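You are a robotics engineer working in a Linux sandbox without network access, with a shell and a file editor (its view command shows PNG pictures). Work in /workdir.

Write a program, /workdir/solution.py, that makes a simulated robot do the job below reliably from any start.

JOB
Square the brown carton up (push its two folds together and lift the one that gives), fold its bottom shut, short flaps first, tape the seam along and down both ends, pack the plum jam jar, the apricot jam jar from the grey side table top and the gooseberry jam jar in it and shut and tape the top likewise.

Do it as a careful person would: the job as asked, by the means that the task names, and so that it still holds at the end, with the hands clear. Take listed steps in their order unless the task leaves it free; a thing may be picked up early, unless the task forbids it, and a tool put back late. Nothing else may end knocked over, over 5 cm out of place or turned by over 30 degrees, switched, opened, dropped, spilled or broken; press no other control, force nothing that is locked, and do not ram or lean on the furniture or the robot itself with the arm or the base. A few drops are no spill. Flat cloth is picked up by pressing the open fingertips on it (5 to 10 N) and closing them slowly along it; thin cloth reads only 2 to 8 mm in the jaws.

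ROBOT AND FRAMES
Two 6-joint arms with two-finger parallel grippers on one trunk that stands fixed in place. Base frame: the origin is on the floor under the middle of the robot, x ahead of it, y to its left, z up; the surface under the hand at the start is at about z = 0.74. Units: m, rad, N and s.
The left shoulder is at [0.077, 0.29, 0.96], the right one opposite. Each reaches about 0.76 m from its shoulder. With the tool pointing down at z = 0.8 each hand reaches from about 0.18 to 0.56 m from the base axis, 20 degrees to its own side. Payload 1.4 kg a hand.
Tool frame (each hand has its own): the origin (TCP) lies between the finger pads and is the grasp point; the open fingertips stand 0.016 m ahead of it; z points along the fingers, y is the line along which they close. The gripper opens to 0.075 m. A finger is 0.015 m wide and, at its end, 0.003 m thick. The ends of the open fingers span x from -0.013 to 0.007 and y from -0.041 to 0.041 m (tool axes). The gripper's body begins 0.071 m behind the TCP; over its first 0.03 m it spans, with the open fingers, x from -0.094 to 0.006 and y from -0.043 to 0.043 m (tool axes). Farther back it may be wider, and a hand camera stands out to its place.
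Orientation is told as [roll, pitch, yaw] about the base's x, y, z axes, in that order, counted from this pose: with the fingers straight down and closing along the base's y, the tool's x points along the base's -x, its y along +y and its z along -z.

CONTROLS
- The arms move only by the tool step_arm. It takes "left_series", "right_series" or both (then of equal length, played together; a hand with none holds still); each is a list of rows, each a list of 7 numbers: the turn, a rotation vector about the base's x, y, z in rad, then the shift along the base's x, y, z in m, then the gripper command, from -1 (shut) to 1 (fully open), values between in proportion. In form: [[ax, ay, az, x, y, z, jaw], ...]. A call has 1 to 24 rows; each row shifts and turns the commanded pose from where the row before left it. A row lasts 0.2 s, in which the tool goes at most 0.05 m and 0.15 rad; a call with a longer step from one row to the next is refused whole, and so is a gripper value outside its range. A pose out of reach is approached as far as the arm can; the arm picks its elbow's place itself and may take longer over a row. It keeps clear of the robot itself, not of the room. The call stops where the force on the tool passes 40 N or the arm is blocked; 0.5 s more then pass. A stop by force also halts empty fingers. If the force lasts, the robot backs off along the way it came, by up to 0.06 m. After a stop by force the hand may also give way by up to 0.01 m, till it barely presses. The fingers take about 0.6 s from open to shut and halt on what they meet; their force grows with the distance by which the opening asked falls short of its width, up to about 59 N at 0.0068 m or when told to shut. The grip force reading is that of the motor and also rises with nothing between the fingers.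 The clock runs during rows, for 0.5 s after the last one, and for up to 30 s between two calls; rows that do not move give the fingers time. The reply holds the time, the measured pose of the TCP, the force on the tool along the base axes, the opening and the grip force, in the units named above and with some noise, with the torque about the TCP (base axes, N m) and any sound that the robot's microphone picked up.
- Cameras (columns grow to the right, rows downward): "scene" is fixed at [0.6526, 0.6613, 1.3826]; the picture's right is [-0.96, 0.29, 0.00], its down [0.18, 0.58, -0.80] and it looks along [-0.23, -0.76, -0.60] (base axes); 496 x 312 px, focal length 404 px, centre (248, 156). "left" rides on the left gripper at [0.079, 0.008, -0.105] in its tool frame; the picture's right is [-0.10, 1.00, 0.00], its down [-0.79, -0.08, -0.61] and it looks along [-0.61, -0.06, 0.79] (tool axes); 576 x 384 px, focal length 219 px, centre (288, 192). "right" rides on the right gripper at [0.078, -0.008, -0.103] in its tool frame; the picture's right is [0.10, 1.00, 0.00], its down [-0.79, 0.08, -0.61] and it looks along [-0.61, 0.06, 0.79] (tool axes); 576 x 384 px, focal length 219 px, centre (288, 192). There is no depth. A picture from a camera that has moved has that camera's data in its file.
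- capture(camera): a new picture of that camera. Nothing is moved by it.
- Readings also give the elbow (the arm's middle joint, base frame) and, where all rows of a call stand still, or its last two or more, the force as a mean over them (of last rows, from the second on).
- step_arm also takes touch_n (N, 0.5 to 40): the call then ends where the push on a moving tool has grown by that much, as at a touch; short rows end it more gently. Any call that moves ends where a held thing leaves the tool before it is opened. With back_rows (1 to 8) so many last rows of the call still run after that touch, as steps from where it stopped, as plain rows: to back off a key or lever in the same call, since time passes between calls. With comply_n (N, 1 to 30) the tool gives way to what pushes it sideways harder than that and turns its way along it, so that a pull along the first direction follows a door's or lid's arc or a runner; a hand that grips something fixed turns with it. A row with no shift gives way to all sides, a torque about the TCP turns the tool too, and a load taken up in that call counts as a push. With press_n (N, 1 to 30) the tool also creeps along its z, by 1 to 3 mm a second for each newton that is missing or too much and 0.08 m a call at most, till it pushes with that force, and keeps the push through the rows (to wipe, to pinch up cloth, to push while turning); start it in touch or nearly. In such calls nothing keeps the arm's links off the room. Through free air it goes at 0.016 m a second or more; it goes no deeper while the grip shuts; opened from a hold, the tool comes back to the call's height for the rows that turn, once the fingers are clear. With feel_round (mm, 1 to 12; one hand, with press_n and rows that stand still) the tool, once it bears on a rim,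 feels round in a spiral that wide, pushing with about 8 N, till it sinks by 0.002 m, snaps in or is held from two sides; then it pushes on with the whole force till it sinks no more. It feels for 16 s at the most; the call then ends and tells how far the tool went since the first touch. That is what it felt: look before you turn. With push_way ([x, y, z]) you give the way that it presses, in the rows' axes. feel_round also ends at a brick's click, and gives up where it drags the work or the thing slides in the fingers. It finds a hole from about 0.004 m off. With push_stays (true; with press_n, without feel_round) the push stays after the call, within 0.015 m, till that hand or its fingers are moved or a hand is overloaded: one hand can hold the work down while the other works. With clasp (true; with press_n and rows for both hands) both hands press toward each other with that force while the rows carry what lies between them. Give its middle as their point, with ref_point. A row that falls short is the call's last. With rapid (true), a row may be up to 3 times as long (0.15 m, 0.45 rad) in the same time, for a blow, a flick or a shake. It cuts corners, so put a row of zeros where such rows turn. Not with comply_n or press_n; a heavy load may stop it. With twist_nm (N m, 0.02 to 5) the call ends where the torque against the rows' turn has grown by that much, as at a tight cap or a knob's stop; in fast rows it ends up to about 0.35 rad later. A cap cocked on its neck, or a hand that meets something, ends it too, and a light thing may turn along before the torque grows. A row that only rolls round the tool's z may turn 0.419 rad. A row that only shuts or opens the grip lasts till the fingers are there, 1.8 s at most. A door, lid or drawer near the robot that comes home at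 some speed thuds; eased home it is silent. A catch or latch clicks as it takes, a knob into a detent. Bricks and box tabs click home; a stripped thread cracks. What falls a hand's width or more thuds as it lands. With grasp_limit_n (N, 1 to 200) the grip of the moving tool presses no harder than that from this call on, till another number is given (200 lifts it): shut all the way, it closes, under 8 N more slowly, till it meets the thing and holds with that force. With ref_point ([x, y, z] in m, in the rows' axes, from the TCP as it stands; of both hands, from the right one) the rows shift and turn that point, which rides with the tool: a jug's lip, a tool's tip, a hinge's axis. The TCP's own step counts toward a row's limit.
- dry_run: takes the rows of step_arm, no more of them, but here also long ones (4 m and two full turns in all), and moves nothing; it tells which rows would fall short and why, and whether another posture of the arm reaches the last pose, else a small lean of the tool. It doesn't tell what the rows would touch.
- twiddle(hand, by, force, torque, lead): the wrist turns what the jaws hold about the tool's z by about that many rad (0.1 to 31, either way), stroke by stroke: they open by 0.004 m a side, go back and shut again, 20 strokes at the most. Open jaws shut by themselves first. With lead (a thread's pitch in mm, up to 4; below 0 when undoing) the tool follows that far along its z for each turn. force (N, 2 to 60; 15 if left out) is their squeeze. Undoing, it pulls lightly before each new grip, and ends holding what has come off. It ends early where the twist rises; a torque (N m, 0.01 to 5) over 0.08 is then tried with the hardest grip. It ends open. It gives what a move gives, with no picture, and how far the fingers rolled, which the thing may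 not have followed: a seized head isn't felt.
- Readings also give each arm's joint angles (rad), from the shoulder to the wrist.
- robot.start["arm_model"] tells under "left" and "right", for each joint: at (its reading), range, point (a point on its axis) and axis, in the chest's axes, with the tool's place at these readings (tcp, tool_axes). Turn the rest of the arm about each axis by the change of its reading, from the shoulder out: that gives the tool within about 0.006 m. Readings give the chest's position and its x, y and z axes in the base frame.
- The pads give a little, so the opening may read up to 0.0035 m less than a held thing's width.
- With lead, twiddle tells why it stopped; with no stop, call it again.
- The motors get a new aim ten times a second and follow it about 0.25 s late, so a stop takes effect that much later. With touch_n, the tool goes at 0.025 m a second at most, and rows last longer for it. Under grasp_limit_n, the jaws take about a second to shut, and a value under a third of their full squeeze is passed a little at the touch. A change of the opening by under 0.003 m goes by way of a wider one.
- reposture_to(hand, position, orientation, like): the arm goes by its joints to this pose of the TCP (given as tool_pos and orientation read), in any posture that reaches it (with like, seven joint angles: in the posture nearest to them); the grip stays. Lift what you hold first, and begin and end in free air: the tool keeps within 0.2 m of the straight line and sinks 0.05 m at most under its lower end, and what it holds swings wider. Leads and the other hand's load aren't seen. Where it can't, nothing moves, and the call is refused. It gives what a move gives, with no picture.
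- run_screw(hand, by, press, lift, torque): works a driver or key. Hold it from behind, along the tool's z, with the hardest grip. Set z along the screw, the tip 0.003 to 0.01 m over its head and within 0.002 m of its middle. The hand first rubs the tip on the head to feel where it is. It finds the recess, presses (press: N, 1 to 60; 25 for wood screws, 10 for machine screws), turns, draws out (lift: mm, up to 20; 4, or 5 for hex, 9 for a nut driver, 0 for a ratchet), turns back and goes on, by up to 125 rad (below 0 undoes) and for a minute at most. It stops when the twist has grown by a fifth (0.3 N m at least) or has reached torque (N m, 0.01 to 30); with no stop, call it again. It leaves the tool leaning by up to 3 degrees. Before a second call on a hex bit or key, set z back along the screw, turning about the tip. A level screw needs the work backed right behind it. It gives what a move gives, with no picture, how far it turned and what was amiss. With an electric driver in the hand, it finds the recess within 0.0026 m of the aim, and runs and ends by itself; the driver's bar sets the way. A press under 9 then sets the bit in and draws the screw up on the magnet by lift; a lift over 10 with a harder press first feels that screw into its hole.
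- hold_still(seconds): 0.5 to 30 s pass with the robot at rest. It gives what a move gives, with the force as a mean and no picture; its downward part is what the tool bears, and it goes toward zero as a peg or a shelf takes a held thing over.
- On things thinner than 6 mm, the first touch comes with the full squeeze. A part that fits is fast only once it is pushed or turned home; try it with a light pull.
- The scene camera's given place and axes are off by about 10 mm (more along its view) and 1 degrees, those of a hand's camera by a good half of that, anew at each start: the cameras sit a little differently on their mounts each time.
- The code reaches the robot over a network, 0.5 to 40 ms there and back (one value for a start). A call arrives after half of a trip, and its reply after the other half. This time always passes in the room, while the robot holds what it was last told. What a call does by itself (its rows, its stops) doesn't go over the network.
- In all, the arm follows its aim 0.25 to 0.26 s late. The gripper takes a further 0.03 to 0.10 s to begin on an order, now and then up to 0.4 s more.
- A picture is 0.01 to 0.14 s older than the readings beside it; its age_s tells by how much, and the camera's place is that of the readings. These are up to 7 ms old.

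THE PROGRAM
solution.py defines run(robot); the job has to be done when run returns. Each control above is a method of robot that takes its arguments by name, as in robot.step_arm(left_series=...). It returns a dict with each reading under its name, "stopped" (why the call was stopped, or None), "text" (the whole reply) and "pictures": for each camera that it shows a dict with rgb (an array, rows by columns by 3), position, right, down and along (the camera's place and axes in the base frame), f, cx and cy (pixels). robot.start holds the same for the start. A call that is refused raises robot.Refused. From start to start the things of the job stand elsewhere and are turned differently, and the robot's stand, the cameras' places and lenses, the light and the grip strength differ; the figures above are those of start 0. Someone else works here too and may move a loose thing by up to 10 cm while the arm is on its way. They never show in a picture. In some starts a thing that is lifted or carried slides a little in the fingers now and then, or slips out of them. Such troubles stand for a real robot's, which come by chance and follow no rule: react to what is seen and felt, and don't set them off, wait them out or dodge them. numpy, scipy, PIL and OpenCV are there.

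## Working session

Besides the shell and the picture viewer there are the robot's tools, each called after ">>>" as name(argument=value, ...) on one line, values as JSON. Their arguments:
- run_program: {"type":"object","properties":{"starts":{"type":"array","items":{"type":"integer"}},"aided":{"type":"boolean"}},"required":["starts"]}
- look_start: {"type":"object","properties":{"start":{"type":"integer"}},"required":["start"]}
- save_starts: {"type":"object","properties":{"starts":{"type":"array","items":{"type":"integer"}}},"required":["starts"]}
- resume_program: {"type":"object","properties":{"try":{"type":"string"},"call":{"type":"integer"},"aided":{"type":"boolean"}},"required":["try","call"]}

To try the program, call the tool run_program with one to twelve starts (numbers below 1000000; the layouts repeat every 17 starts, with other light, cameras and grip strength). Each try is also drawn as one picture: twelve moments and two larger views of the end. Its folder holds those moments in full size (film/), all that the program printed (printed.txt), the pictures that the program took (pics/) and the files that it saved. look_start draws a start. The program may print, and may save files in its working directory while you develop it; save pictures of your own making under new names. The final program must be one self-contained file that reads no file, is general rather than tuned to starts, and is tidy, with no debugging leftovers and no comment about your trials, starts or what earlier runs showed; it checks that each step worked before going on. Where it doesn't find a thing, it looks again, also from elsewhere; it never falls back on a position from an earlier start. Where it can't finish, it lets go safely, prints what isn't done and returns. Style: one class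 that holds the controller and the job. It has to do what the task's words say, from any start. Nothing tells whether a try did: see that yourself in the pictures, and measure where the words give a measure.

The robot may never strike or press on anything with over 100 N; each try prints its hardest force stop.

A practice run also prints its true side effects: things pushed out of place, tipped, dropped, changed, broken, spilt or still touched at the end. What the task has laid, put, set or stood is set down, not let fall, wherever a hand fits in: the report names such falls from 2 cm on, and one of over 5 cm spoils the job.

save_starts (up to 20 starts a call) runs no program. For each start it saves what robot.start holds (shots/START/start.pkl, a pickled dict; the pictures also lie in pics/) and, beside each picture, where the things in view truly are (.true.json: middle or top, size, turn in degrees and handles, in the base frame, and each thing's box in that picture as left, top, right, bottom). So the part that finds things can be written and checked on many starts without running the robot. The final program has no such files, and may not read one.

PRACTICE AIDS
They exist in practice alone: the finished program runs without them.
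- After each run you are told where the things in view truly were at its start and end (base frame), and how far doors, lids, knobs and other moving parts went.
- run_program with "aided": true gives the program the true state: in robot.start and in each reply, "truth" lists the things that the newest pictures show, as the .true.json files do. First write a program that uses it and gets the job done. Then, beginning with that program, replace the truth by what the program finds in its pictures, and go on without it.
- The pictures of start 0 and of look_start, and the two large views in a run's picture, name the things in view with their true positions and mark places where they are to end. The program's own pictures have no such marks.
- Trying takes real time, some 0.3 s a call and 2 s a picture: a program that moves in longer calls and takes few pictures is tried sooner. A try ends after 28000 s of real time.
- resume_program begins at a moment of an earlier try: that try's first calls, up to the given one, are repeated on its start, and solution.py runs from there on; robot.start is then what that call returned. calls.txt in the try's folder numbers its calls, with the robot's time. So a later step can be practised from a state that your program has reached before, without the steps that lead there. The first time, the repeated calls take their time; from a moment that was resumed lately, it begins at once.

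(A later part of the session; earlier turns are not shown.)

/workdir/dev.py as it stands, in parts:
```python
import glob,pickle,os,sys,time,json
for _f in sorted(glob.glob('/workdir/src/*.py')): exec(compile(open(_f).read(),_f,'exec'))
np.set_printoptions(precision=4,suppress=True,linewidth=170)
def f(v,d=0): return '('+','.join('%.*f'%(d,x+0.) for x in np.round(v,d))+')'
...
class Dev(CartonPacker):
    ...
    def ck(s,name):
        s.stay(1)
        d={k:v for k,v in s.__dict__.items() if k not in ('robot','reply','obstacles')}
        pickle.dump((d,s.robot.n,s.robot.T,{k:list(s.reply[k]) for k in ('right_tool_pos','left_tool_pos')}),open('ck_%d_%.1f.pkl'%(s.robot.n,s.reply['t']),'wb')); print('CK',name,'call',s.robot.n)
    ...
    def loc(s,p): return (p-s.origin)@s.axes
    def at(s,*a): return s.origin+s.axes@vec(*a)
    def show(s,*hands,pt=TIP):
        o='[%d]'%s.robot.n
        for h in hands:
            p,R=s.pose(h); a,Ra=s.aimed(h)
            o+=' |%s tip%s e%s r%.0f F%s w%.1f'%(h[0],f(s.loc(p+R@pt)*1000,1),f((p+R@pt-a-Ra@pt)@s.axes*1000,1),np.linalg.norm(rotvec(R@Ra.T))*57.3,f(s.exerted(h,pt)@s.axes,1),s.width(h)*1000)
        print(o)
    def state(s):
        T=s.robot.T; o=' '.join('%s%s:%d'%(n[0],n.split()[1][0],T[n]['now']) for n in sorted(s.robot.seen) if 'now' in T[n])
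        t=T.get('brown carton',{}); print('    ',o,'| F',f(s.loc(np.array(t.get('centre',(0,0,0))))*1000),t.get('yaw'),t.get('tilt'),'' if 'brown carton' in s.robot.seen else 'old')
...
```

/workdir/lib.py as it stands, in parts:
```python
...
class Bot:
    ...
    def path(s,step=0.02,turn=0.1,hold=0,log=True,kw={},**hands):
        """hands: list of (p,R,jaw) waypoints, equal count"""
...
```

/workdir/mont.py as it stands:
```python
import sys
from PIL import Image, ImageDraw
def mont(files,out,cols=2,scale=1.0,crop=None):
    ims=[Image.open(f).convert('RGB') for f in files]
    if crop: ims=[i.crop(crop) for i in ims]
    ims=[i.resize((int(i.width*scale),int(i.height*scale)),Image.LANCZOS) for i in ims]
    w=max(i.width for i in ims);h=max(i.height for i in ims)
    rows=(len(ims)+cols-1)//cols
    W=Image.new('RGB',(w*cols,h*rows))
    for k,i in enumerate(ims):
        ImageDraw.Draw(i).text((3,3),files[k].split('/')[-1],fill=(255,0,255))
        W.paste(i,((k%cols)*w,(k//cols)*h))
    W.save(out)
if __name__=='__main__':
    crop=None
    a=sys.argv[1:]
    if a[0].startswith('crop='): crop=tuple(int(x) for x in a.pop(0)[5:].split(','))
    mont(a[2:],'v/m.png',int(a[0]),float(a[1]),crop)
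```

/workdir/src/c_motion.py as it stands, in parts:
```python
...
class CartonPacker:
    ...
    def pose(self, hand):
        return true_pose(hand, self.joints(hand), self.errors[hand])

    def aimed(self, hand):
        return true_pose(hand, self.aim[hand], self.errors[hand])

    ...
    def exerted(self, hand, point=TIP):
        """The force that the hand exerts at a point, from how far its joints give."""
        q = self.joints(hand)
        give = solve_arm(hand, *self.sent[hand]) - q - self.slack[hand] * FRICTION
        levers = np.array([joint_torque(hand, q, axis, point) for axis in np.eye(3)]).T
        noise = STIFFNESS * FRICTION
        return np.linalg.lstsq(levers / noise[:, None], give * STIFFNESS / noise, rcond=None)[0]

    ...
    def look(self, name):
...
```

>>> resume_program(try="019_start0", call=79, aided=true)

```text
start 0: the program ran to its end; ended at 157 s after 21 calls; force stops 0; side effects: jam carton right is still touched; jam carton front bottom is still touched; picture: runs/021_start0/film.png
truly, at the start (base frame, m): brown carton middle [0.425, -0.12, 0.742], turned -135.0 degrees; plum jam jar middle [0.693, 0.174, 0.771], turned -81.0 degrees; brown carton inside top [0.395, -0.09, 0.813], turned -135.0 degrees; apricot jam jar middle [0.568, 0.063, 0.771], turned 64.0 degrees; gooseberry jam jar middle [0.657, -0.061, 0.771], turned 150.0 degrees; brown carton back bottom flap middle [0.267, -0.159, 0.751], turned to 0.0 degrees (shut 90.0, open 0.0); brown carton back wall middle [0.326, -0.218, 0.751], turned to 178.0 degrees (shut 90.0, open 0.0); brown carton front bottom flap middle [0.366, -0.06, 0.742], turned to 0.0 degrees (shut 90.0, open 0.0); brown carton left bottom flap middle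 [0.39, -0.042, 0.748], turned to 0.0 degrees (shut 90.0, open 0.0); brown carton left wall middle [0.446, -0.099, 0.748], turned to 2.0 degrees (shut 90.0, open 0.0); brown carton back top flap middle [0.385, -0.278, 0.751], turned to 0.0 degrees (shut 90.0, open 0.0); brown carton front top flap middle [0.484, -0.179, 0.742], turned to 0.0 degrees (shut 90.0, open 0.0); brown carton left top flap middle [0.503, -0.155, 0.748], turned to 0.0 degrees (shut 90.0, open 0.0); red tape gun middle [0.247, -0.416, 0.769], turned -40.0 degrees; carton leaflet middle [0.632, -0.392, 0.873], turned -135.0 degrees
truly, at the end (base frame, m): brown carton middle [0.474, -0.115, 0.742], turned -135.0 degrees; plum jam jar middle [0.693, 0.174, 0.771], turned -81.0 degrees; brown carton inside top [0.444, -0.085, 0.813], turned -135.0 degrees; apricot jam jar middle [0.568, 0.063, 0.771], turned 64.0 degrees; gooseberry jam jar middle [0.657, -0.061, 0.771], turned 150.0 degrees; brown carton front bottom flap middle [0.415, -0.056, 0.742], turned to -0.0 degrees (shut 90.0, open 0.0); brown carton right bottom flap middle [0.298, -0.178, 0.755], turned to -0.0 degrees (shut 90.0, open 0.0); brown carton left bottom flap middle [0.44, -0.036, 0.759], turned to 0.4 degrees (shut 90.0, open 0.0); brown carton right wall middle [0.354, -0.235, 0.755], turned to 11.1 degrees (shut 90.0, open 0.0); brown carton back bottom flap middle [0.317, -0.153, 0.772], turned to 0.0 degrees (shut 90.0, open 0.0); brown carton back wall middle [0.377, -0.212, 0.773], turned to 168.9 degrees (shut 90.0, open 0.0); brown carton left wall middle [0.496, -0.093, 0.759], turned to 11.1 degrees (shut 90.0, open 0.0); brown carton back top flap middle [0.436, -0.272, 0.773], turned to 0.0 degrees (shut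 90.0, open 0.0); red tape gun middle [0.247, -0.416, 0.769], turned -40.0 degrees; brown carton front top flap middle [0.533, -0.175, 0.742], turned to 0.1 degrees (shut 90.0, open 0.0); brown carton left top flap middle [0.553, -0.15, 0.759], turned to 0.0 degrees (shut 90.0, open 0.0)
truly, parts that move: brown carton back bottom flap turns from 90 (shut) to 0 (open) degrees: 0 at the start, 0 to 0 on the way, 0 at the end; brown carton back wall turns from 90 (shut) to 0 (open) degrees: 178 at the start, 135.5 to 178 on the way, 168.9 at the end; brown carton front bottom flap turns from 90 (shut) to 0 (open) degrees: 0 at the start, -0.2 to 0 on the way, -0 at the end; brown carton left bottom flap turns from 90 (shut) to 0 (open) degrees: 0 at the start, 0 to 0.4 on the way, 0.4 at the end; brown carton left wall turns from 90 (shut) to 0 (open) degrees: 2 at the start, 2 to 44.5 on the way, 11.1 at the end; brown carton back top flap turns from 90 (shut) to 0 (open) degrees: 0 at the start, 0 to 0 on the way, 0 at the end; brown carton front top flap turns from 90 (shut) to 0 (open) degrees: 0 at the start, 0 to 0.1 on the way, 0.1 at the end; brown carton left top flap turns from 90 (shut) to 0 (open) degrees: 0 at the start, 0 to 0 on the way, 0 at the end
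   [81] right hand out of reach, approached as far as the arm can: row 6 (row 6: the arm would meet the robot's body; short by 0.007 m and 0.0 rad)
   [82] right hand out of reach, approached as far as the arm can: row 1 (row 1: the arm would meet the robot's body; short by 0.007 m and 0.0 rad)
[82] |r tip(-255.3,-37.1,9.3) e(0.0,0.0,0.0) r0 F(0.0,0.0,0.0) w60.0
[83] |r tip(-241.9,-38.1,6.1) e(-8.6,-1.0,-3.1) r2 F(1.7,-0.5,1.1) w60.1
[84] |r tip(-241.5,-38.2,15.2) e(-8.9,-1.2,-3.8) r2 F(2.0,-0.4,0.5) w60.1
     bb:0 bt:0 bw:174 fb:0 ft:0 lb:0 lw:5 rb:0 rt:0 rw:5 | F (-6,12,2) -136.0 0 
[86] |r tip(-239.8,-37.9,29.3) e(-9.5,-0.9,-4.2) r2 F(1.5,-0.5,1.9) w60.1
     bb:0 bt:0 bw:168 fb:0 ft:0 lb:0 lw:11 rb:0 rt:0 rw:11 | F (-6,12,2) -136.0 0 
[88] |r tip(-236.7,-40.2,46.1) e(-11.8,-3.1,-6.2) r3 F(1.4,-0.2,3.4) w60.2
     bb:0 bt:0 bw:163 fb:0 ft:0 lb:0 lw:16 rb:0 rt:0 rw:16 | F (-6,12,10) -135.0 4 
[90] |r tip(-226.4,-38.6,67.6) e(-11.7,-1.6,-6.8) r3 F(1.7,-0.5,3.1) w60.2
     bb:0 bt:0 bw:152 fb:0 ft:0 lb:0 lw:27 rb:0 rt:0 rw:27 | F (-5,12,5) -135.0 2 
[92] |r tip(-202.4,-37.9,97.7) e(-10.0,-0.9,-5.6) r3 F(2.0,-0.6,1.8) w60.2
     bb:0 bt:0 bw:135 fb:0 ft:0 lb:0 lt:0 lw:44 rb:0 rt:0 rw:44 | F (-4,12,2) -135.0 0 
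CK 45 call 94
[95] |r tip(-220.9,-38.1,69.7) e(-6.3,-1.1,-4.7) r2 F(0.1,-0.2,4.0) w60.2
     bb:0 bt:0 bw:149 fb:0 ft:0 lb:0 lw:30 rb:0 rt:0 rw:30 | F (-4,12,2) -135.0 0 
[97] |r tip(-230.6,-38.0,50.2) e(-5.6,-0.9,-2.1) r2 F(0.4,-0.2,2.8) w60.2
     bb:0 bt:0 bw:158 fb:0 ft:0 lb:0 lw:21 rb:0 rt:0 rw:21 | F (-4,12,2) -135.0 0 
[99] |r tip(-237.5,-37.5,24.8) e(-6.2,-0.5,-3.8) r2 F(0.0,-0.2,3.5) w60.1
     bb:0 bt:0 bw:168 fb:0 ft:0 lb:0 lw:11 rb:0 rt:0 rw:11 | F (-4,12,2) -135.0 0
```

```bash
cd /workdir; cat > solution.py <<'EOF'
import sys; sys.path.insert(0,'/workdir')
from dev import *
def run(robot):
    s=Dev(robot); u,v=s.axes[:,0],s.axes[:,1]; h='right'
    p,R=s.aimed(h); w=0.06; tip=TIP-np.sign(R[2,1])*Y*(w/2+0.0015)
    def arc(a,r=0.125): an=np.radians(a); return (s.at(-0.1-r*np.cos(an)-0.004*np.sin(an),-0.038,0.004+r*np.sin(an)-0.004*np.cos(an))-R@tip,R)
    def rep(): s.show(h,pt=tip); s.look('scene'); s.state()
    for a in (60,75,90):
        s.go(right=[arc(a)],step=0.008); rep()
    s.ck('90')
    for a in (70,50,30):
        s.go(right=[arc(a)],step=0.012); rep()
    s.go(right=[arc(a) for a in (50,70,90,105)],step=0.012); rep()
    s.robot.hold_still(seconds=10); rep()
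    for a in (90,70,50,30):
        s.go(right=[arc(a)],step=0.012); rep()
EOF
```

```text
(no output)
```

>>> resume_program(try="021_start0", call=94, aided=true)

```text
start 0: the program ran to its end; ended at 182 s after 25 calls; force stops 0; side effects: jam carton back is still touched; jam carton front bottom is still touched; picture: runs/022_start0/film.png
truly, at the start (base frame, m): brown carton middle [0.425, -0.12, 0.742], turned -135.0 degrees; plum jam jar middle [0.693, 0.174, 0.771], turned -81.0 degrees; brown carton inside top [0.395, -0.09, 0.813], turned -135.0 degrees; apricot jam jar middle [0.568, 0.063, 0.771], turned 64.0 degrees; gooseberry jam jar middle [0.657, -0.061, 0.771], turned 150.0 degrees; brown carton back bottom flap middle [0.267, -0.159, 0.751], turned to 0.0 degrees (shut 90.0, open 0.0); brown carton back wall middle [0.326, -0.218, 0.751], turned to 178.0 degrees (shut 90.0, open 0.0); brown carton front bottom flap middle [0.366, -0.06, 0.742], turned to 0.0 degrees (shut 90.0, open 0.0); brown carton left bottom flap middle [0.39, -0.042, 0.748], turned to 0.0 degrees (shut 90.0, open 0.0); brown carton left wall middle [0.446, -0.099, 0.748], turned to 2.0 degrees (shut 90.0, open 0.0); brown carton back top flap middle [0.385, -0.278, 0.751], turned to 0.0 degrees (shut 90.0, open 0.0); brown carton front top flap middle [0.484, -0.179, 0.742], turned to 0.0 degrees (shut 90.0, open 0.0); brown carton left top flap middle [0.503, -0.155, 0.748], turned to 0.0 degrees (shut 90.0, open 0.0); red tape gun middle [0.247, -0.416, 0.769], turned -40.0 degrees; carton leaflet middle [0.632, -0.392, 0.873], turned -135.0 degrees
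truly, at the end (base frame, m): brown carton middle [0.477, -0.112, 0.742], turned -134.0 degrees; plum jam jar middle [0.693, 0.174, 0.771], turned -81.0 degrees; brown carton inside top [0.446, -0.082, 0.813], turned -134.0 degrees; apricot jam jar middle [0.568, 0.063, 0.771], turned 64.0 degrees; gooseberry jam jar middle [0.657, -0.061, 0.771], turned 150.0 degrees; brown carton front bottom flap middle [0.417, -0.053, 0.742], turned to -0.0 degrees (shut 90.0, open 0.0); brown carton right bottom flap middle [0.31, -0.168, 0.785], turned to -0.0 degrees (shut 90.0, open 0.0); brown carton right wall middle [0.368, -0.224, 0.785], turned to 38.1 degrees (shut 90.0, open 0.0); brown carton left bottom flap middle [0.451, -0.023, 0.788], turned to 0.4 degrees (shut 90.0, open 0.0); brown carton back bottom flap middle [0.34, -0.132, 0.832], turned to 0.0 degrees (shut 90.0, open 0.0); brown carton back wall middle [0.4, -0.191, 0.832], turned to 141.9 degrees (shut 90.0, open 0.0); brown carton left wall middle [0.509, -0.079, 0.788], turned to 38.1 degrees (shut 90.0, open 0.0); brown carton back top flap middle [0.46, -0.249, 0.832], turned to 0.0 degrees (shut 90.0, open 0.0); brown carton front top flap middle [0.537, -0.17, 0.742], turned to 0.1 degrees (shut 90.0, open 0.0); brown carton left top flap middle [0.566, -0.134, 0.788], turned to 0.0 degrees (shut 90.0, open 0.0); red tape gun middle [0.247, -0.416, 0.769], turned -40.0 degrees
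truly, parts that move: brown carton back bottom flap turns from 90 (shut) to 0 (open) degrees: 0 at the start, 0 to 0 on the way, 0 at the end; brown carton back wall turns from 90 (shut) to 0 (open) degrees: 178 at the start, 78.3 to 178 on the way, 141.9 at the end; brown carton front bottom flap turns from 90 (shut) to 0 (open) degrees: 0 at the start, -0.3 to 0.2 on the way, -0 at the end; brown carton left bottom flap turns from 90 (shut) to 0 (open) degrees: 0 at the start, 0 to 0.4 on the way, 0.4 at the end; brown carton left wall turns from 90 (shut) to 0 (open) degrees: 2 at the start, 2 to 101.7 on the way, 38.1 at the end; brown carton back top flap turns from 90 (shut) to 0 (open) degrees: 0 at the start, 0 to 0 on the way, 0 at the end; brown carton front top flap turns from 90 (shut) to 0 (open) degrees: 0 at the start, 0 to 0.1 on the way, 0.1 at the end; brown carton left top flap turns from 90 (shut) to 0 (open) degrees: 0 at the start, 0 to 0 on the way, 0 at the end
[95] |r tip(-177.3,-39.4,103.8) e(-11.3,-1.4,-6.5) r3 F(1.6,-0.5,2.2) w60.1
     bb:0 bt:0 bw:126 fb:0 lb:0 lt:0 lw:53 rb:0 rt:0 rw:53 | F (0,11,2) -134.0 0 old
[97] |r tip(-147.3,-40.0,118.1) e(-11.1,-2.0,-5.6) r3 F(2.2,-0.4,0.4) w60.1
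     bb:0 bt:0 bw:112 fb:0 lb:0 lt:0 lw:67 rb:0 rt:0 rw:67 | F (0,11,2) -134.0 0 old
[99] |r tip(-113.1,-41.1,124.0) e(-9.1,-3.0,-5.0) r3 F(1.7,-0.1,0.5) w60.1
     bb:0 bt:0 bw:95 fb:0 lb:0 lt:0 lw:84 rb:0 rt:0 rw:84 | F (0,11,2) -134.0 0 
CK 90 call 101
[102] |r tip(-150.7,-38.4,117.8) e(-4.1,-0.3,-2.3) r1 F(1.1,-0.3,0.2) w60.1
     bb:0 bt:0 bw:113 fb:0 lb:0 lt:0 lw:66 rb:0 rt:0 rw:66 | F (0,11,2) -134.0 0 old
[104] |r tip(-183.0,-38.4,97.5) e(0.4,-0.4,0.3) r1 F(-0.7,0.0,2.3) w60.0
     bb:0 bt:0 bw:129 fb:0 lb:0 lt:0 lw:50 rb:0 rt:0 rw:50 | F (0,11,2) -134.0 0 old
[106] |r tip(-211.2,-38.1,63.8) e(-0.9,-0.1,0.8) r1 F(0.4,-0.1,0.3) w60.0
     bb:0 bt:0 bw:147 fb:0 ft:0 lb:0 lt:0 lw:32 rb:0 rt:0 rw:32 | F (0,11,2) -134.0 0 
[108] |r tip(-76.9,-40.3,121.6) e(-5.3,-2.2,-4.2) r2 F(1.0,0.1,0.4) w60.1
     bb:0 bt:0 bw:78 fb:0 lb:0 lt:0 lw:101 rb:0 rt:0 rw:101 | F (0,11,2) -134.0 0 
[110] |r tip(-76.9,-40.3,121.6) e(-5.3,-2.2,-4.2) r2 F(1.0,0.1,0.4) w60.1
     bb:0 bt:0 bw:78 fb:0 lb:0 lt:0 lw:101 rb:0 rt:0 rw:101 | F (0,11,2) -134.0 0 
[112] |r tip(-109.9,-39.5,124.8) e(-5.8,-1.5,-4.2) r1 F(0.2,0.0,1.6) w60.1
     bb:0 bt:0 bw:93 fb:0 lb:0 lt:0 lw:86 rb:0 rt:0 rw:86 | F (0,11,2) -134.0 0 
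[114] |r tip(-146.9,-37.6,118.0) e(-0.4,0.4,-2.0) r1 F(-0.7,-0.1,2.0) w60.0
     bb:0 bt:0 bw:111 fb:0 lb:0 lt:0 lw:68 rb:0 rt:0 rw:68 | F (0,11,2) -134.0 0 old
[116] |r tip(-180.9,-37.3,97.6) e(2.6,0.7,0.4) r1 F(-1.1,0.0,2.3) w60.0
     bb:0 bt:0 bw:125 fb:0 lb:0 lt:0 lw:54 rb:0 rt:0 rw:54 | F (0,11,2) -134.0 0 old
[118] |r tip(-210.0,-38.2,63.2) e(0.2,-0.2,0.2) r0 F(-0.4,0.1,1.0) w60.0
     bb:0 bt:0 bw:141 fb:0 ft:0 lb:0 lt:0 lw:38 rb:0 rt:0 rw:38 | F (1,12,2) -134.0 0
```

```bash
cd /workdir; cat > solution.py <<'EOF'
import sys; sys.path.insert(0,'/workdir')
from dev import *
def run(robot):
    s=Dev(robot); u,v=s.axes[:,0],s.axes[:,1]; h='right'
    p,R=s.aimed(h); w=0.06; tip=TIP-np.sign(R[2,1])*Y*(w/2+0.0015); print(f(s.loc(s.origin+R[:,0]),2))
    def arc(a,r=0.125): an=np.radians(a); return (s.at(-0.1-r*np.cos(an)-0.004*np.sin(an),-0.038,0.004+r*np.sin(an)-0.004*np.cos(an))-R@tip,R)
    def rep(): s.look('scene'); T=s.robot.T; p,Rr=s.pose(h); t=s.loc(p+Rr@tip); print('[%d] t%.1f finger %.1f tube %.1f'%(s.robot.n,s.reply['t'],np.degrees(np.arctan2(t[2]-0.004,-0.1-t[0])),T['left wall']['now']),f(s.exerted(h,tip)@s.axes,1))
    for top in (120,135,150):
        s.go(right=[arc(a) for a in np.arange(90,top+1,15)],step=0.012); rep()
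        s.go(right=[arc(a) for a in np.arange(top,59,-15)]+[arc(55,0.16)],step=0.015); rep()
        s.robot.hold_still(seconds=5); rep()
        s.ck(str(top))
        s.go(right=[arc(55),arc(70)],step=0.015)
EOF
```

```text
(no output)
```

>>> resume_program(try="022_start0", call=101, aided=true)

```text
start 0: the program ran to its end; ended at 205 s after 24 calls; force stops 0; side effects: none; picture: runs/023_start0/film.png
truly, at the start (base frame, m): brown carton middle [0.425, -0.12, 0.742], turned -135.0 degrees; plum jam jar middle [0.693, 0.174, 0.771], turned -81.0 degrees; brown carton inside top [0.395, -0.09, 0.813], turned -135.0 degrees; apricot jam jar middle [0.568, 0.063, 0.771], turned 64.0 degrees; gooseberry jam jar middle [0.657, -0.061, 0.771], turned 150.0 degrees; brown carton back bottom flap middle [0.267, -0.159, 0.751], turned to 0.0 degrees (shut 90.0, open 0.0); brown carton back wall middle [0.326, -0.218, 0.751], turned to 178.0 degrees (shut 90.0, open 0.0); brown carton front bottom flap middle [0.366, -0.06, 0.742], turned to 0.0 degrees (shut 90.0, open 0.0); brown carton left bottom flap middle [0.39, -0.042, 0.748], turned to 0.0 degrees (shut 90.0, open 0.0); brown carton left wall middle [0.446, -0.099, 0.748], turned to 2.0 degrees (shut 90.0, open 0.0); brown carton back top flap middle [0.385, -0.278, 0.751], turned to 0.0 degrees (shut 90.0, open 0.0); brown carton front top flap middle [0.484, -0.179, 0.742], turned to 0.0 degrees (shut 90.0, open 0.0); brown carton left top flap middle [0.503, -0.155, 0.748], turned to 0.0 degrees (shut 90.0, open 0.0); red tape gun middle [0.247, -0.416, 0.769], turned -40.0 degrees; carton leaflet middle [0.632, -0.392, 0.873], turned -135.0 degrees
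truly, at the end (base frame, m): brown carton middle [0.502, -0.095, 0.742], turned -136.0 degrees; plum jam jar middle [0.693, 0.174, 0.771], turned -81.0 degrees; brown carton inside top [0.472, -0.065, 0.813], turned -136.0 degrees; apricot jam jar middle [0.584, 0.077, 0.771], turned 65.0 degrees; gooseberry jam jar middle [0.689, -0.034, 0.771], turned 156.0 degrees; brown carton front bottom flap middle [0.443, -0.035, 0.742], turned to 0.6 degrees (shut 90.0, open 0.0); brown carton right bottom flap middle [0.367, -0.115, 0.813], turned to -0.0 degrees (shut 90.0, open 0.0); brown carton right wall middle [0.423, -0.173, 0.813], turned to 82.8 degrees (shut 90.0, open 0.0); brown carton back bottom flap middle [0.431, -0.048, 0.884], turned to 0.0 degrees (shut 90.0, open 0.0); brown carton back wall middle [0.489, -0.108, 0.884], turned to 97.2 degrees (shut 90.0, open 0.0); brown carton right top flap middle [0.478, -0.23, 0.813], turned to -0.0 degrees (shut 90.0, open 0.0); brown carton left bottom flap middle [0.512, 0.026, 0.813], turned to 1.3 degrees (shut 90.0, open 0.0); brown carton back top flap middle [0.548, -0.168, 0.885], turned to -0.9 degrees (shut 90.0, open 0.0); brown carton left wall middle [0.569, -0.03, 0.813], turned to 82.8 degrees (shut 90.0, open 0.0); brown carton front top flap middle [0.56, -0.156, 0.742], turned to 0.1 degrees (shut 90.0, open 0.0); brown carton left top flap middle [0.624, -0.088, 0.813], turned to 1.3 degrees (shut 90.0, open 0.0)
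truly, parts that move: brown carton back bottom flap turns from 90 (shut) to 0 (open) degrees: 0 at the start, 0 to 0 on the way, 0 at the end; brown carton back wall turns from 90 (shut) to 0 (open) degrees: 178 at the start, 45 to 178 on the way, 97.2 at the end; brown carton front bottom flap turns from 90 (shut) to 0 (open) degrees: 0 at the start, -0.1 to 2.7 on the way, 0.6 at the end; brown carton left bottom flap turns from 90 (shut) to 0 (open) degrees: 0 at the start, 0 to 1.7 on the way, 1.3 at the end; brown carton left wall turns from 90 (shut) to 0 (open) degrees: 2 at the start, 2 to 135 on the way, 82.8 at the end; brown carton back top flap turns from 90 (shut) to 0 (open) degrees: 0 at the start, -0.9 to 0 on the way, -0.9 at the end; brown carton front top flap turns from 90 (shut) to 0 (open) degrees: 0 at the start, 0 to 0.1 on the way, 0.1 at the end; brown carton left top flap turns from 90 (shut) to 0 (open) degrees: 0 at the start, 0 to 3.7 on the way, 1.3 at the end
(-0.10,-1.00,0.00)
[103] t160.1 finger 116.0 tube 116.7 (1.3,-0.1,0.0)
[105] t163.9 finger 54.5 tube 56.9 (-1.5,0.0,3.1)
[107] t163.9 finger 54.5 tube 56.9 (-1.5,0.0,3.1)
CK 120 call 108
[111] t175.2 finger 131.3 tube 132.7 (1.4,0.4,-0.7)
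[113] t179.6 finger 54.0 tube 73.9 (-1.8,0.2,3.5)
[115] t179.6 finger 54.0 tube 73.9 (-1.8,0.2,3.5)
CK 135 call 116
[119] t191.5 finger 141.8 tube 135.0 (4.7,-0.6,-8.3)
[121] t196.5 finger 54.3 tube 82.8 (-1.9,0.1,3.3)
[123] t196.5 finger 54.3 tube 82.8 (-1.9,0.1,3.3)
CK 150 call 124
```

```bash
cd /workdir; ls runs/013_start8/pics runs/013_start0/pics runs/012_start2/pics v | head -120; cat lay.py | head -60
```

```text
runs/012_start2/pics:
023_scene.json
023_scene.png
029_scene.json
029_scene.png

runs/013_start0/pics:
000_left.json
000_left.png
000_right.json
000_right.png
000_scene.json
000_scene.png
005_right.json
005_right.png
009_right.json
009_right.png
012_right.json
012_right.png
017_right.json
017_right.png
022_right.json
022_right.png
026_right.json
026_right.png
031_right.json
031_right.png
035_right.json
035_right.png
038_right.json
038_right.png
043_right.json
043_right.png
047_right.json
047_right.png
050_right.json
050_right.png
054_right.json
054_right.png
057_right.json
057_right.png
061_right.json
061_right.png
065_right.json
065_right.png
070_left.json
070_left.png
073_left.json
073_left.png
077_left.json
077_left.png
081_left.json
081_left.png
084_left.json
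084_left.png
088_left.json
088_left.png
091_left.json
091_left.png
095_left.json
095_left.png
098_left.json
098_left.png
102_left.json
102_left.png
105_left.json
105_left.png
110_left.json
110_left.png
114_left.json
114_left.png
118_left.json
118_left.png
122_left.json
122_left.png
127_left.json
127_left.png
129_scene.json
129_scene.png

runs/013_start8/pics:
000_left.json
000_left.png
000_right.json
000_right.png
000_scene.json
000_scene.png
005_right.json
005_right.png
009_right.json
009_right.png
012_right.json
012_right.png
017_right.json
017_right.png
022_right.json
022_right.png
026_right.json
026_right.png
030_right.json
030_right.png
033_right.json
033_right.png
037_right.json
037_right.png
041_right.json
041_right.png
046_right.json
046_right.png
050_right.json
050_right.png
053_right.json
053_right.png
057_right.json
057_right.png
060_right.json
060_right.png
065_right.json
065_right.png
072_left.json
from model import *
import glob
def truth(s):
    T={}
    for c in ('left','right','scene'):
        for t in json.load(open(f'shots/{s}/pics/000_{c}.true.json'))['things']: T[t['name'].replace('brown carton ','')]=t
    return T
if __name__=='__main__':
  ims=[]
  for s in range(17):
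    T=truth(s); im=np.full((330,360,3),255,np.uint8); S=260
    def px(p): return (int(190-p[1]*S),int(290-p[0]*S))
    def rect(c,yaw,lo,hi,col,t=1):
        R=rot(UP,np.radians(yaw))[:2,:2]; cv2.polylines(im,[np.array([px(np.array(c[:2])+R@A(a,b)) for a,b in (lo,(hi[0],lo[1]),hi,(lo[0],hi[1]))])],True,col,t,cv2.LINE_AA)
    rect((0,0),0,(-0.06,-0.415),(0.165,0.415),(0,0,0))
    for y in (-.3,.3): cv2.circle(im,px((0.06,y)),int(0.5*S),(200,200,200),1); cv2.circle(im,px((0.06,y)),int(0.06*S),(0,0,0),1)
    t=T['inside']; a=t['yaw']+180; v=A(np.sin(np.radians(a)),-np.cos(np.radians(a))); F=A(*t['top'][:2])+0.042*v
    rect(F,a,(-0.24,-0.118),(0.1,0.118),(160,100,0)); rect(F,a,(-0.1,-0.048),(0.1,0.048),(160,100,0))
    if 'carton leaflet' in T:
        l=T['carton leaflet']; rect(l['centre'],l['yaw']+180,(-0.21,-0.0965),(0.21,0.0965),(0,0,255)); rect(l['centre'],l['yaw']+180,(-0.44,-0.12),(0.9,0.48),(0,160,0))
    if 'red tape gun' in T:
        g=T['red tape gun']; rect(g['centre'],g['yaw'],(-0.153,-0.029),(0,-0.007),(255,0,0)); rect(g['centre'],g['yaw'],(0.08,-0.062),(0.154,-0.02),(255,0,0)); cv2.circle(im,px(A(*g['centre'][:2])+rot(UP,np.radians(g['yaw']))[:2,:2]@A(0.035,0.007)),int(.055*S),(255,0,0),1)
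    for n,col in (('plum',(128,0,128)),('apricot',(255,140,0)),('gooseberry',(0,160,0))):
        if n+' jam jar' in T: cv2.circle(im,px(T[n+' jam jar']['centre']),7,col,-1)
    cv2.putText(im,str(s),(3,20),0,0.7,(0,0,0),2); ims.append(im)
    print(s,'F',f(F,3),'a',a,'gun',T.get('red tape gun',{}).get('centre'),T.get('red tape gun',{}).get('yaw'),'leaf',T.get('carton leaflet',{}).get('centre'),T.get('carton leaflet',{}).get('yaw'))
  save(ims,5)
```

View /workdir/runs/023_start0/film.png

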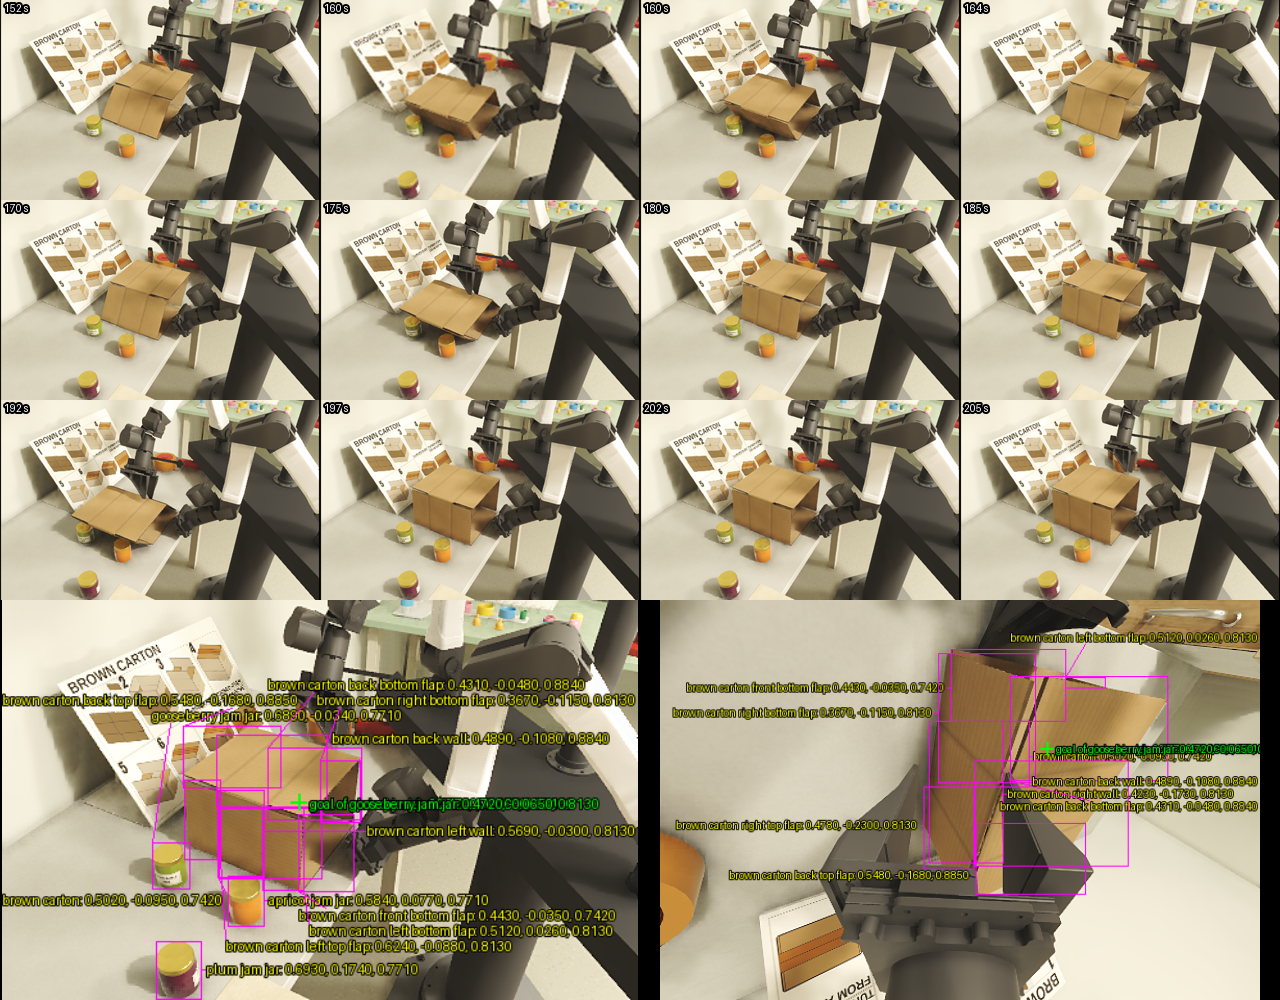

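```bash
cd /workdir; ls runs/002_start0/pics runs/003_start0/pics runs/004_start0/pics runs/005_start0/pics runs/006_start0/pics | grep png | tr '\n' ' '; python3 mont.py 5 0.45 $(ls runs/013_start8/pics/*right.png | head -15) $(ls runs/002_start0/pics/*right.png runs/003_start0/pics/*right.png | head -10)
```

```text
000_left.png 000_right.png 000_scene.png 003_right.png 006_right.png 007_scene.png 009_right.png 011_right.png 014_right.png 000_left.png 000_right.png 000_scene.png 002_left.png 005_left.png 007_left.png 009_left.png 013_left.png 014_right.png 016_left.png 000_left.png 000_right.png 000_scene.png 002_scene.png 007_scene.png 008_left.png 009_right.png 021_scene.png 022_left.png 023_right.png 000_left.png 000_right.png 000_scene.png 009_scene.png 010_left.png 011_right.png 017_scene.png 018_left.png 019_right.png 000_left.png 000_right.png 000_scene.png 013_scene.png 014_left.png 015_right.png 
```

View /workdir/v/m.png

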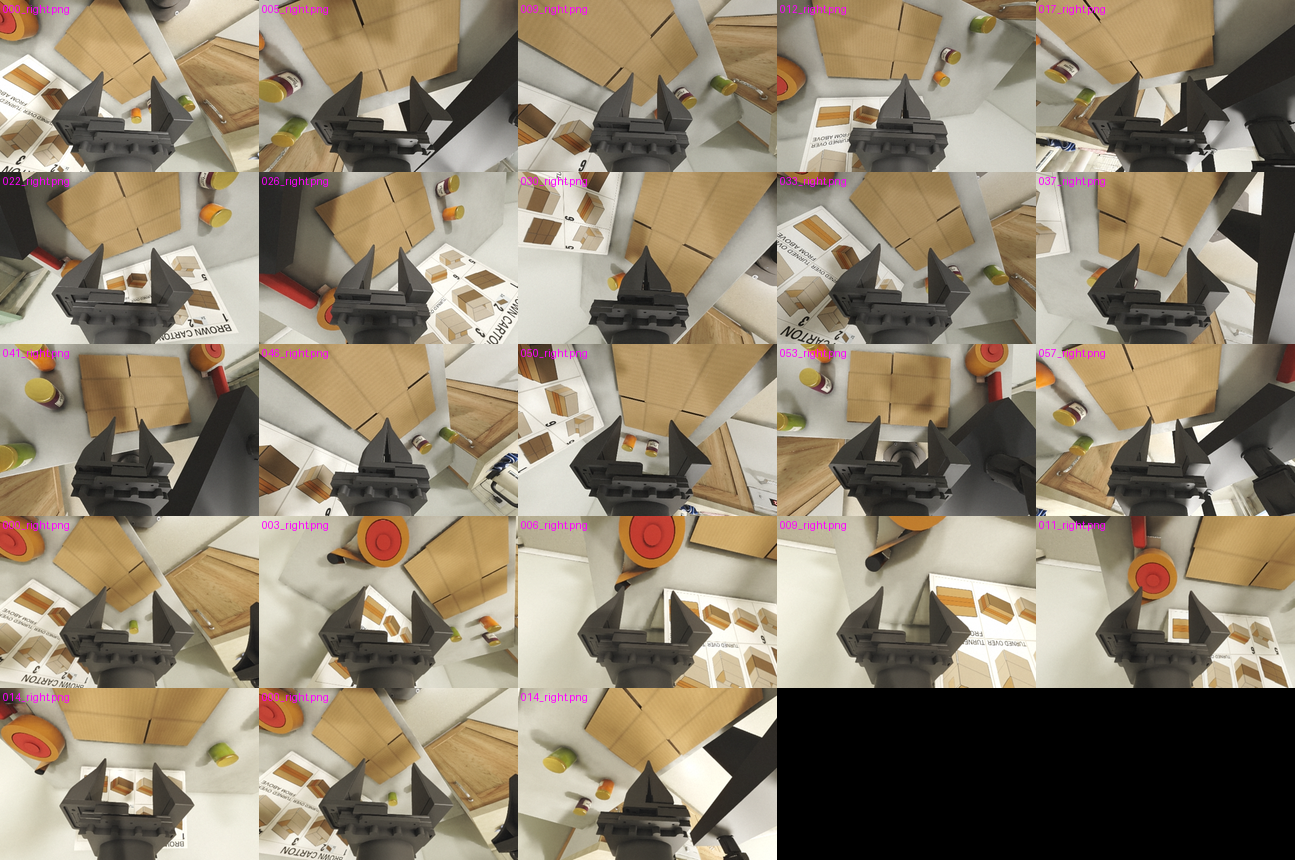

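```bash
cd /workdir; python3 mont.py 3 0.85 runs/003_start0/pics/002_left.png runs/003_start0/pics/005_left.png runs/003_start0/pics/007_left.png runs/002_start0/pics/003_right.png runs/002_start0/pics/006_right.png runs/002_start0/pics/009_right.png
```

```text
(no output)
```

View /workdir/v/m.png

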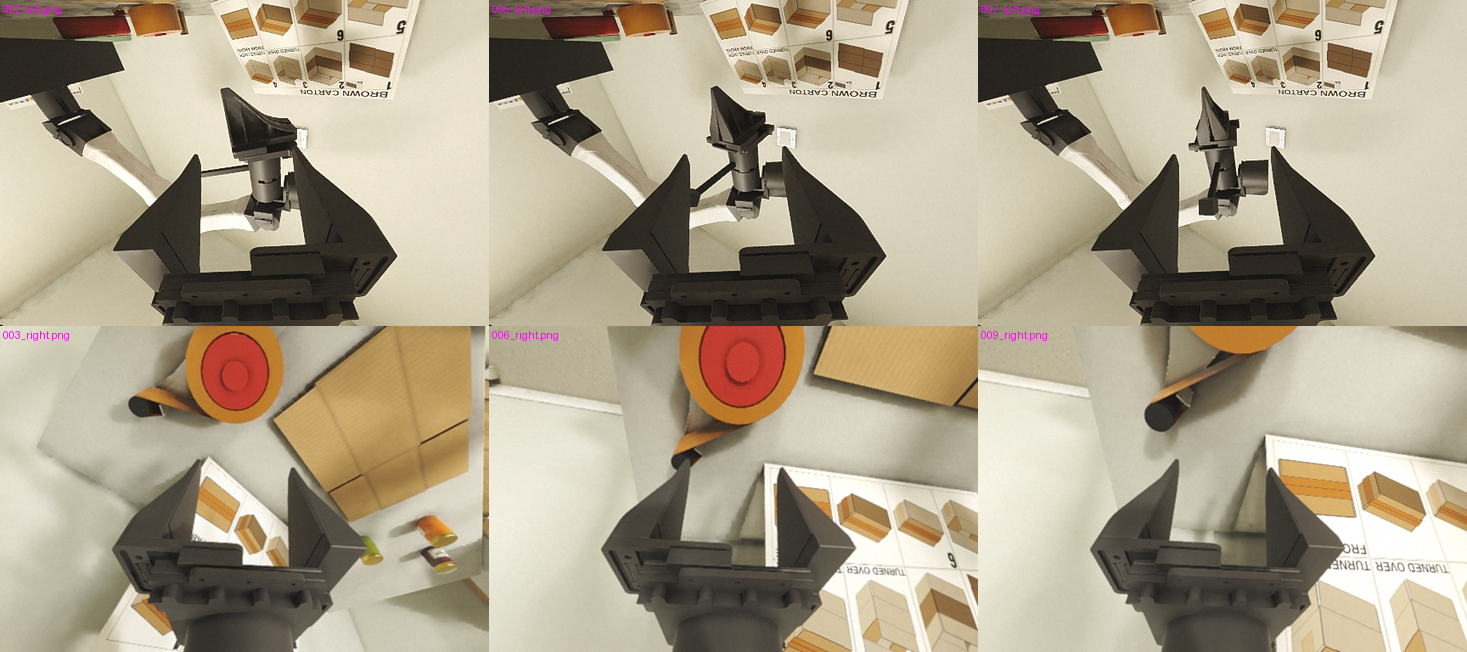

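```bash
cd /workdir; python3 lay.py; grep -n "def save" -A8 model.py viz.py | head -20
```

```text
0 F (0.425,-0.120) a 45.0 gun [0.247, -0.416, 0.769] -40.0 leaf [0.632, -0.392, 0.873] -135.0
1 F (0.440,-0.167) a 47.0 gun [0.233, -0.456, 0.769] -39.0 leaf [0.632, -0.462, 0.873] -135.0
2 F (0.436,0.112) a 77.0 gun [0.439, -0.239, 0.769] 8.0 leaf None None
3 F (0.428,-0.301) a 45.0 gun [0.237, -0.617, 0.769] -39.0 leaf [0.597, -0.568, 0.873] -135.0
4 F (0.370,-0.051) a 48.0 gun [0.198, -0.443, 0.769] -40.0 leaf [0.54, -0.363, 0.873] -136.0
5 F (0.315,-0.321) a 47.0 gun [0.11, -0.567, 0.769] -39.0 leaf [0.508, -0.559, 0.873] -134.0
6 F (0.257,-0.168) a 47.0 gun [0.116, -0.524, 0.769] -40.0 leaf [0.445, -0.421, 0.873] -133.0
7 F (0.357,-0.159) a 45.0 gun [0.166, -0.475, 0.769] -39.0 leaf [0.526, -0.427, 0.873] -135.0
8 F (0.428,-0.230) a 45.0 gun [0.237, -0.546, 0.769] -39.0 leaf [0.597, -0.498, 0.873] -135.0
9 F (0.463,-0.195) a 45.0 gun [0.272, -0.511, 0.769] -39.0 leaf [0.632, -0.462, 0.873] -135.0
10 F (0.428,-0.301) a 45.0 gun [0.237, -0.617, 0.769] -39.0 leaf [0.597, -0.568, 0.873] -135.0
11 F (0.444,-0.139) a 22.0 gun [0.257, -0.435, 0.769] -45.0 leaf [0.67, -0.292, 0.873] -131.0
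12 F (0.334,-0.173) a 32.0 gun [0.127, -0.445, 0.769] -39.0 leaf [0.529, -0.408, 0.873] -134.0
13 F (0.412,-0.287) a 27.0 gun [0.221, -0.568, 0.769] -31.0 leaf [0.597, -0.568, 0.873] -135.0
14 F (0.428,-0.230) a 45.0 gun [0.237, -0.546, 0.769] -39.0 leaf [0.597, -0.498, 0.873] -135.0
15 F (0.428,-0.142) a 39.0 gun [0.139, -0.442, 0.769] -50.0 leaf [0.526, -0.427, 0.873] -135.0
16 F (0.416,-0.264) a 39.0 gun [0.32, -0.722, 0.769] -40.0 leaf [0.563, -0.512, 0.873] -131.0
viz.py:26:def save(ims,cols=2,out='v/m.png'):
viz.py-27-    h=max(i.shape[0] for i in ims);w=max(i.shape[1] for i in ims); rows=(len(ims)+cols-1)//cols
viz.py-28-    W=np.zeros((h*rows,w*cols,3),np.uint8)
viz.py-29-    for k,i in enumerate(ims): W[k//cols*h:k//cols*h+i.shape[0],k%cols*w:k%cols*w+i.shape[1]]=i
viz.py-30-    cv2.imwrite(out,W[:,:,::-1])
viz.py-31-def ortho(c,O,u,v,lo,hi,res=0.001):
viz.py-32-    a=np.arange(lo[0],hi[0],res); b=np.arange(lo[1],hi[1],res)
viz.py-33-    P=O+a[None,:,None]*u+b[:,None,None]*v; m=proj(c,P).astype(np.float32)-0.5
viz.py-34-    m[(P-c['position'])@c['along']<0.01]=-10
```

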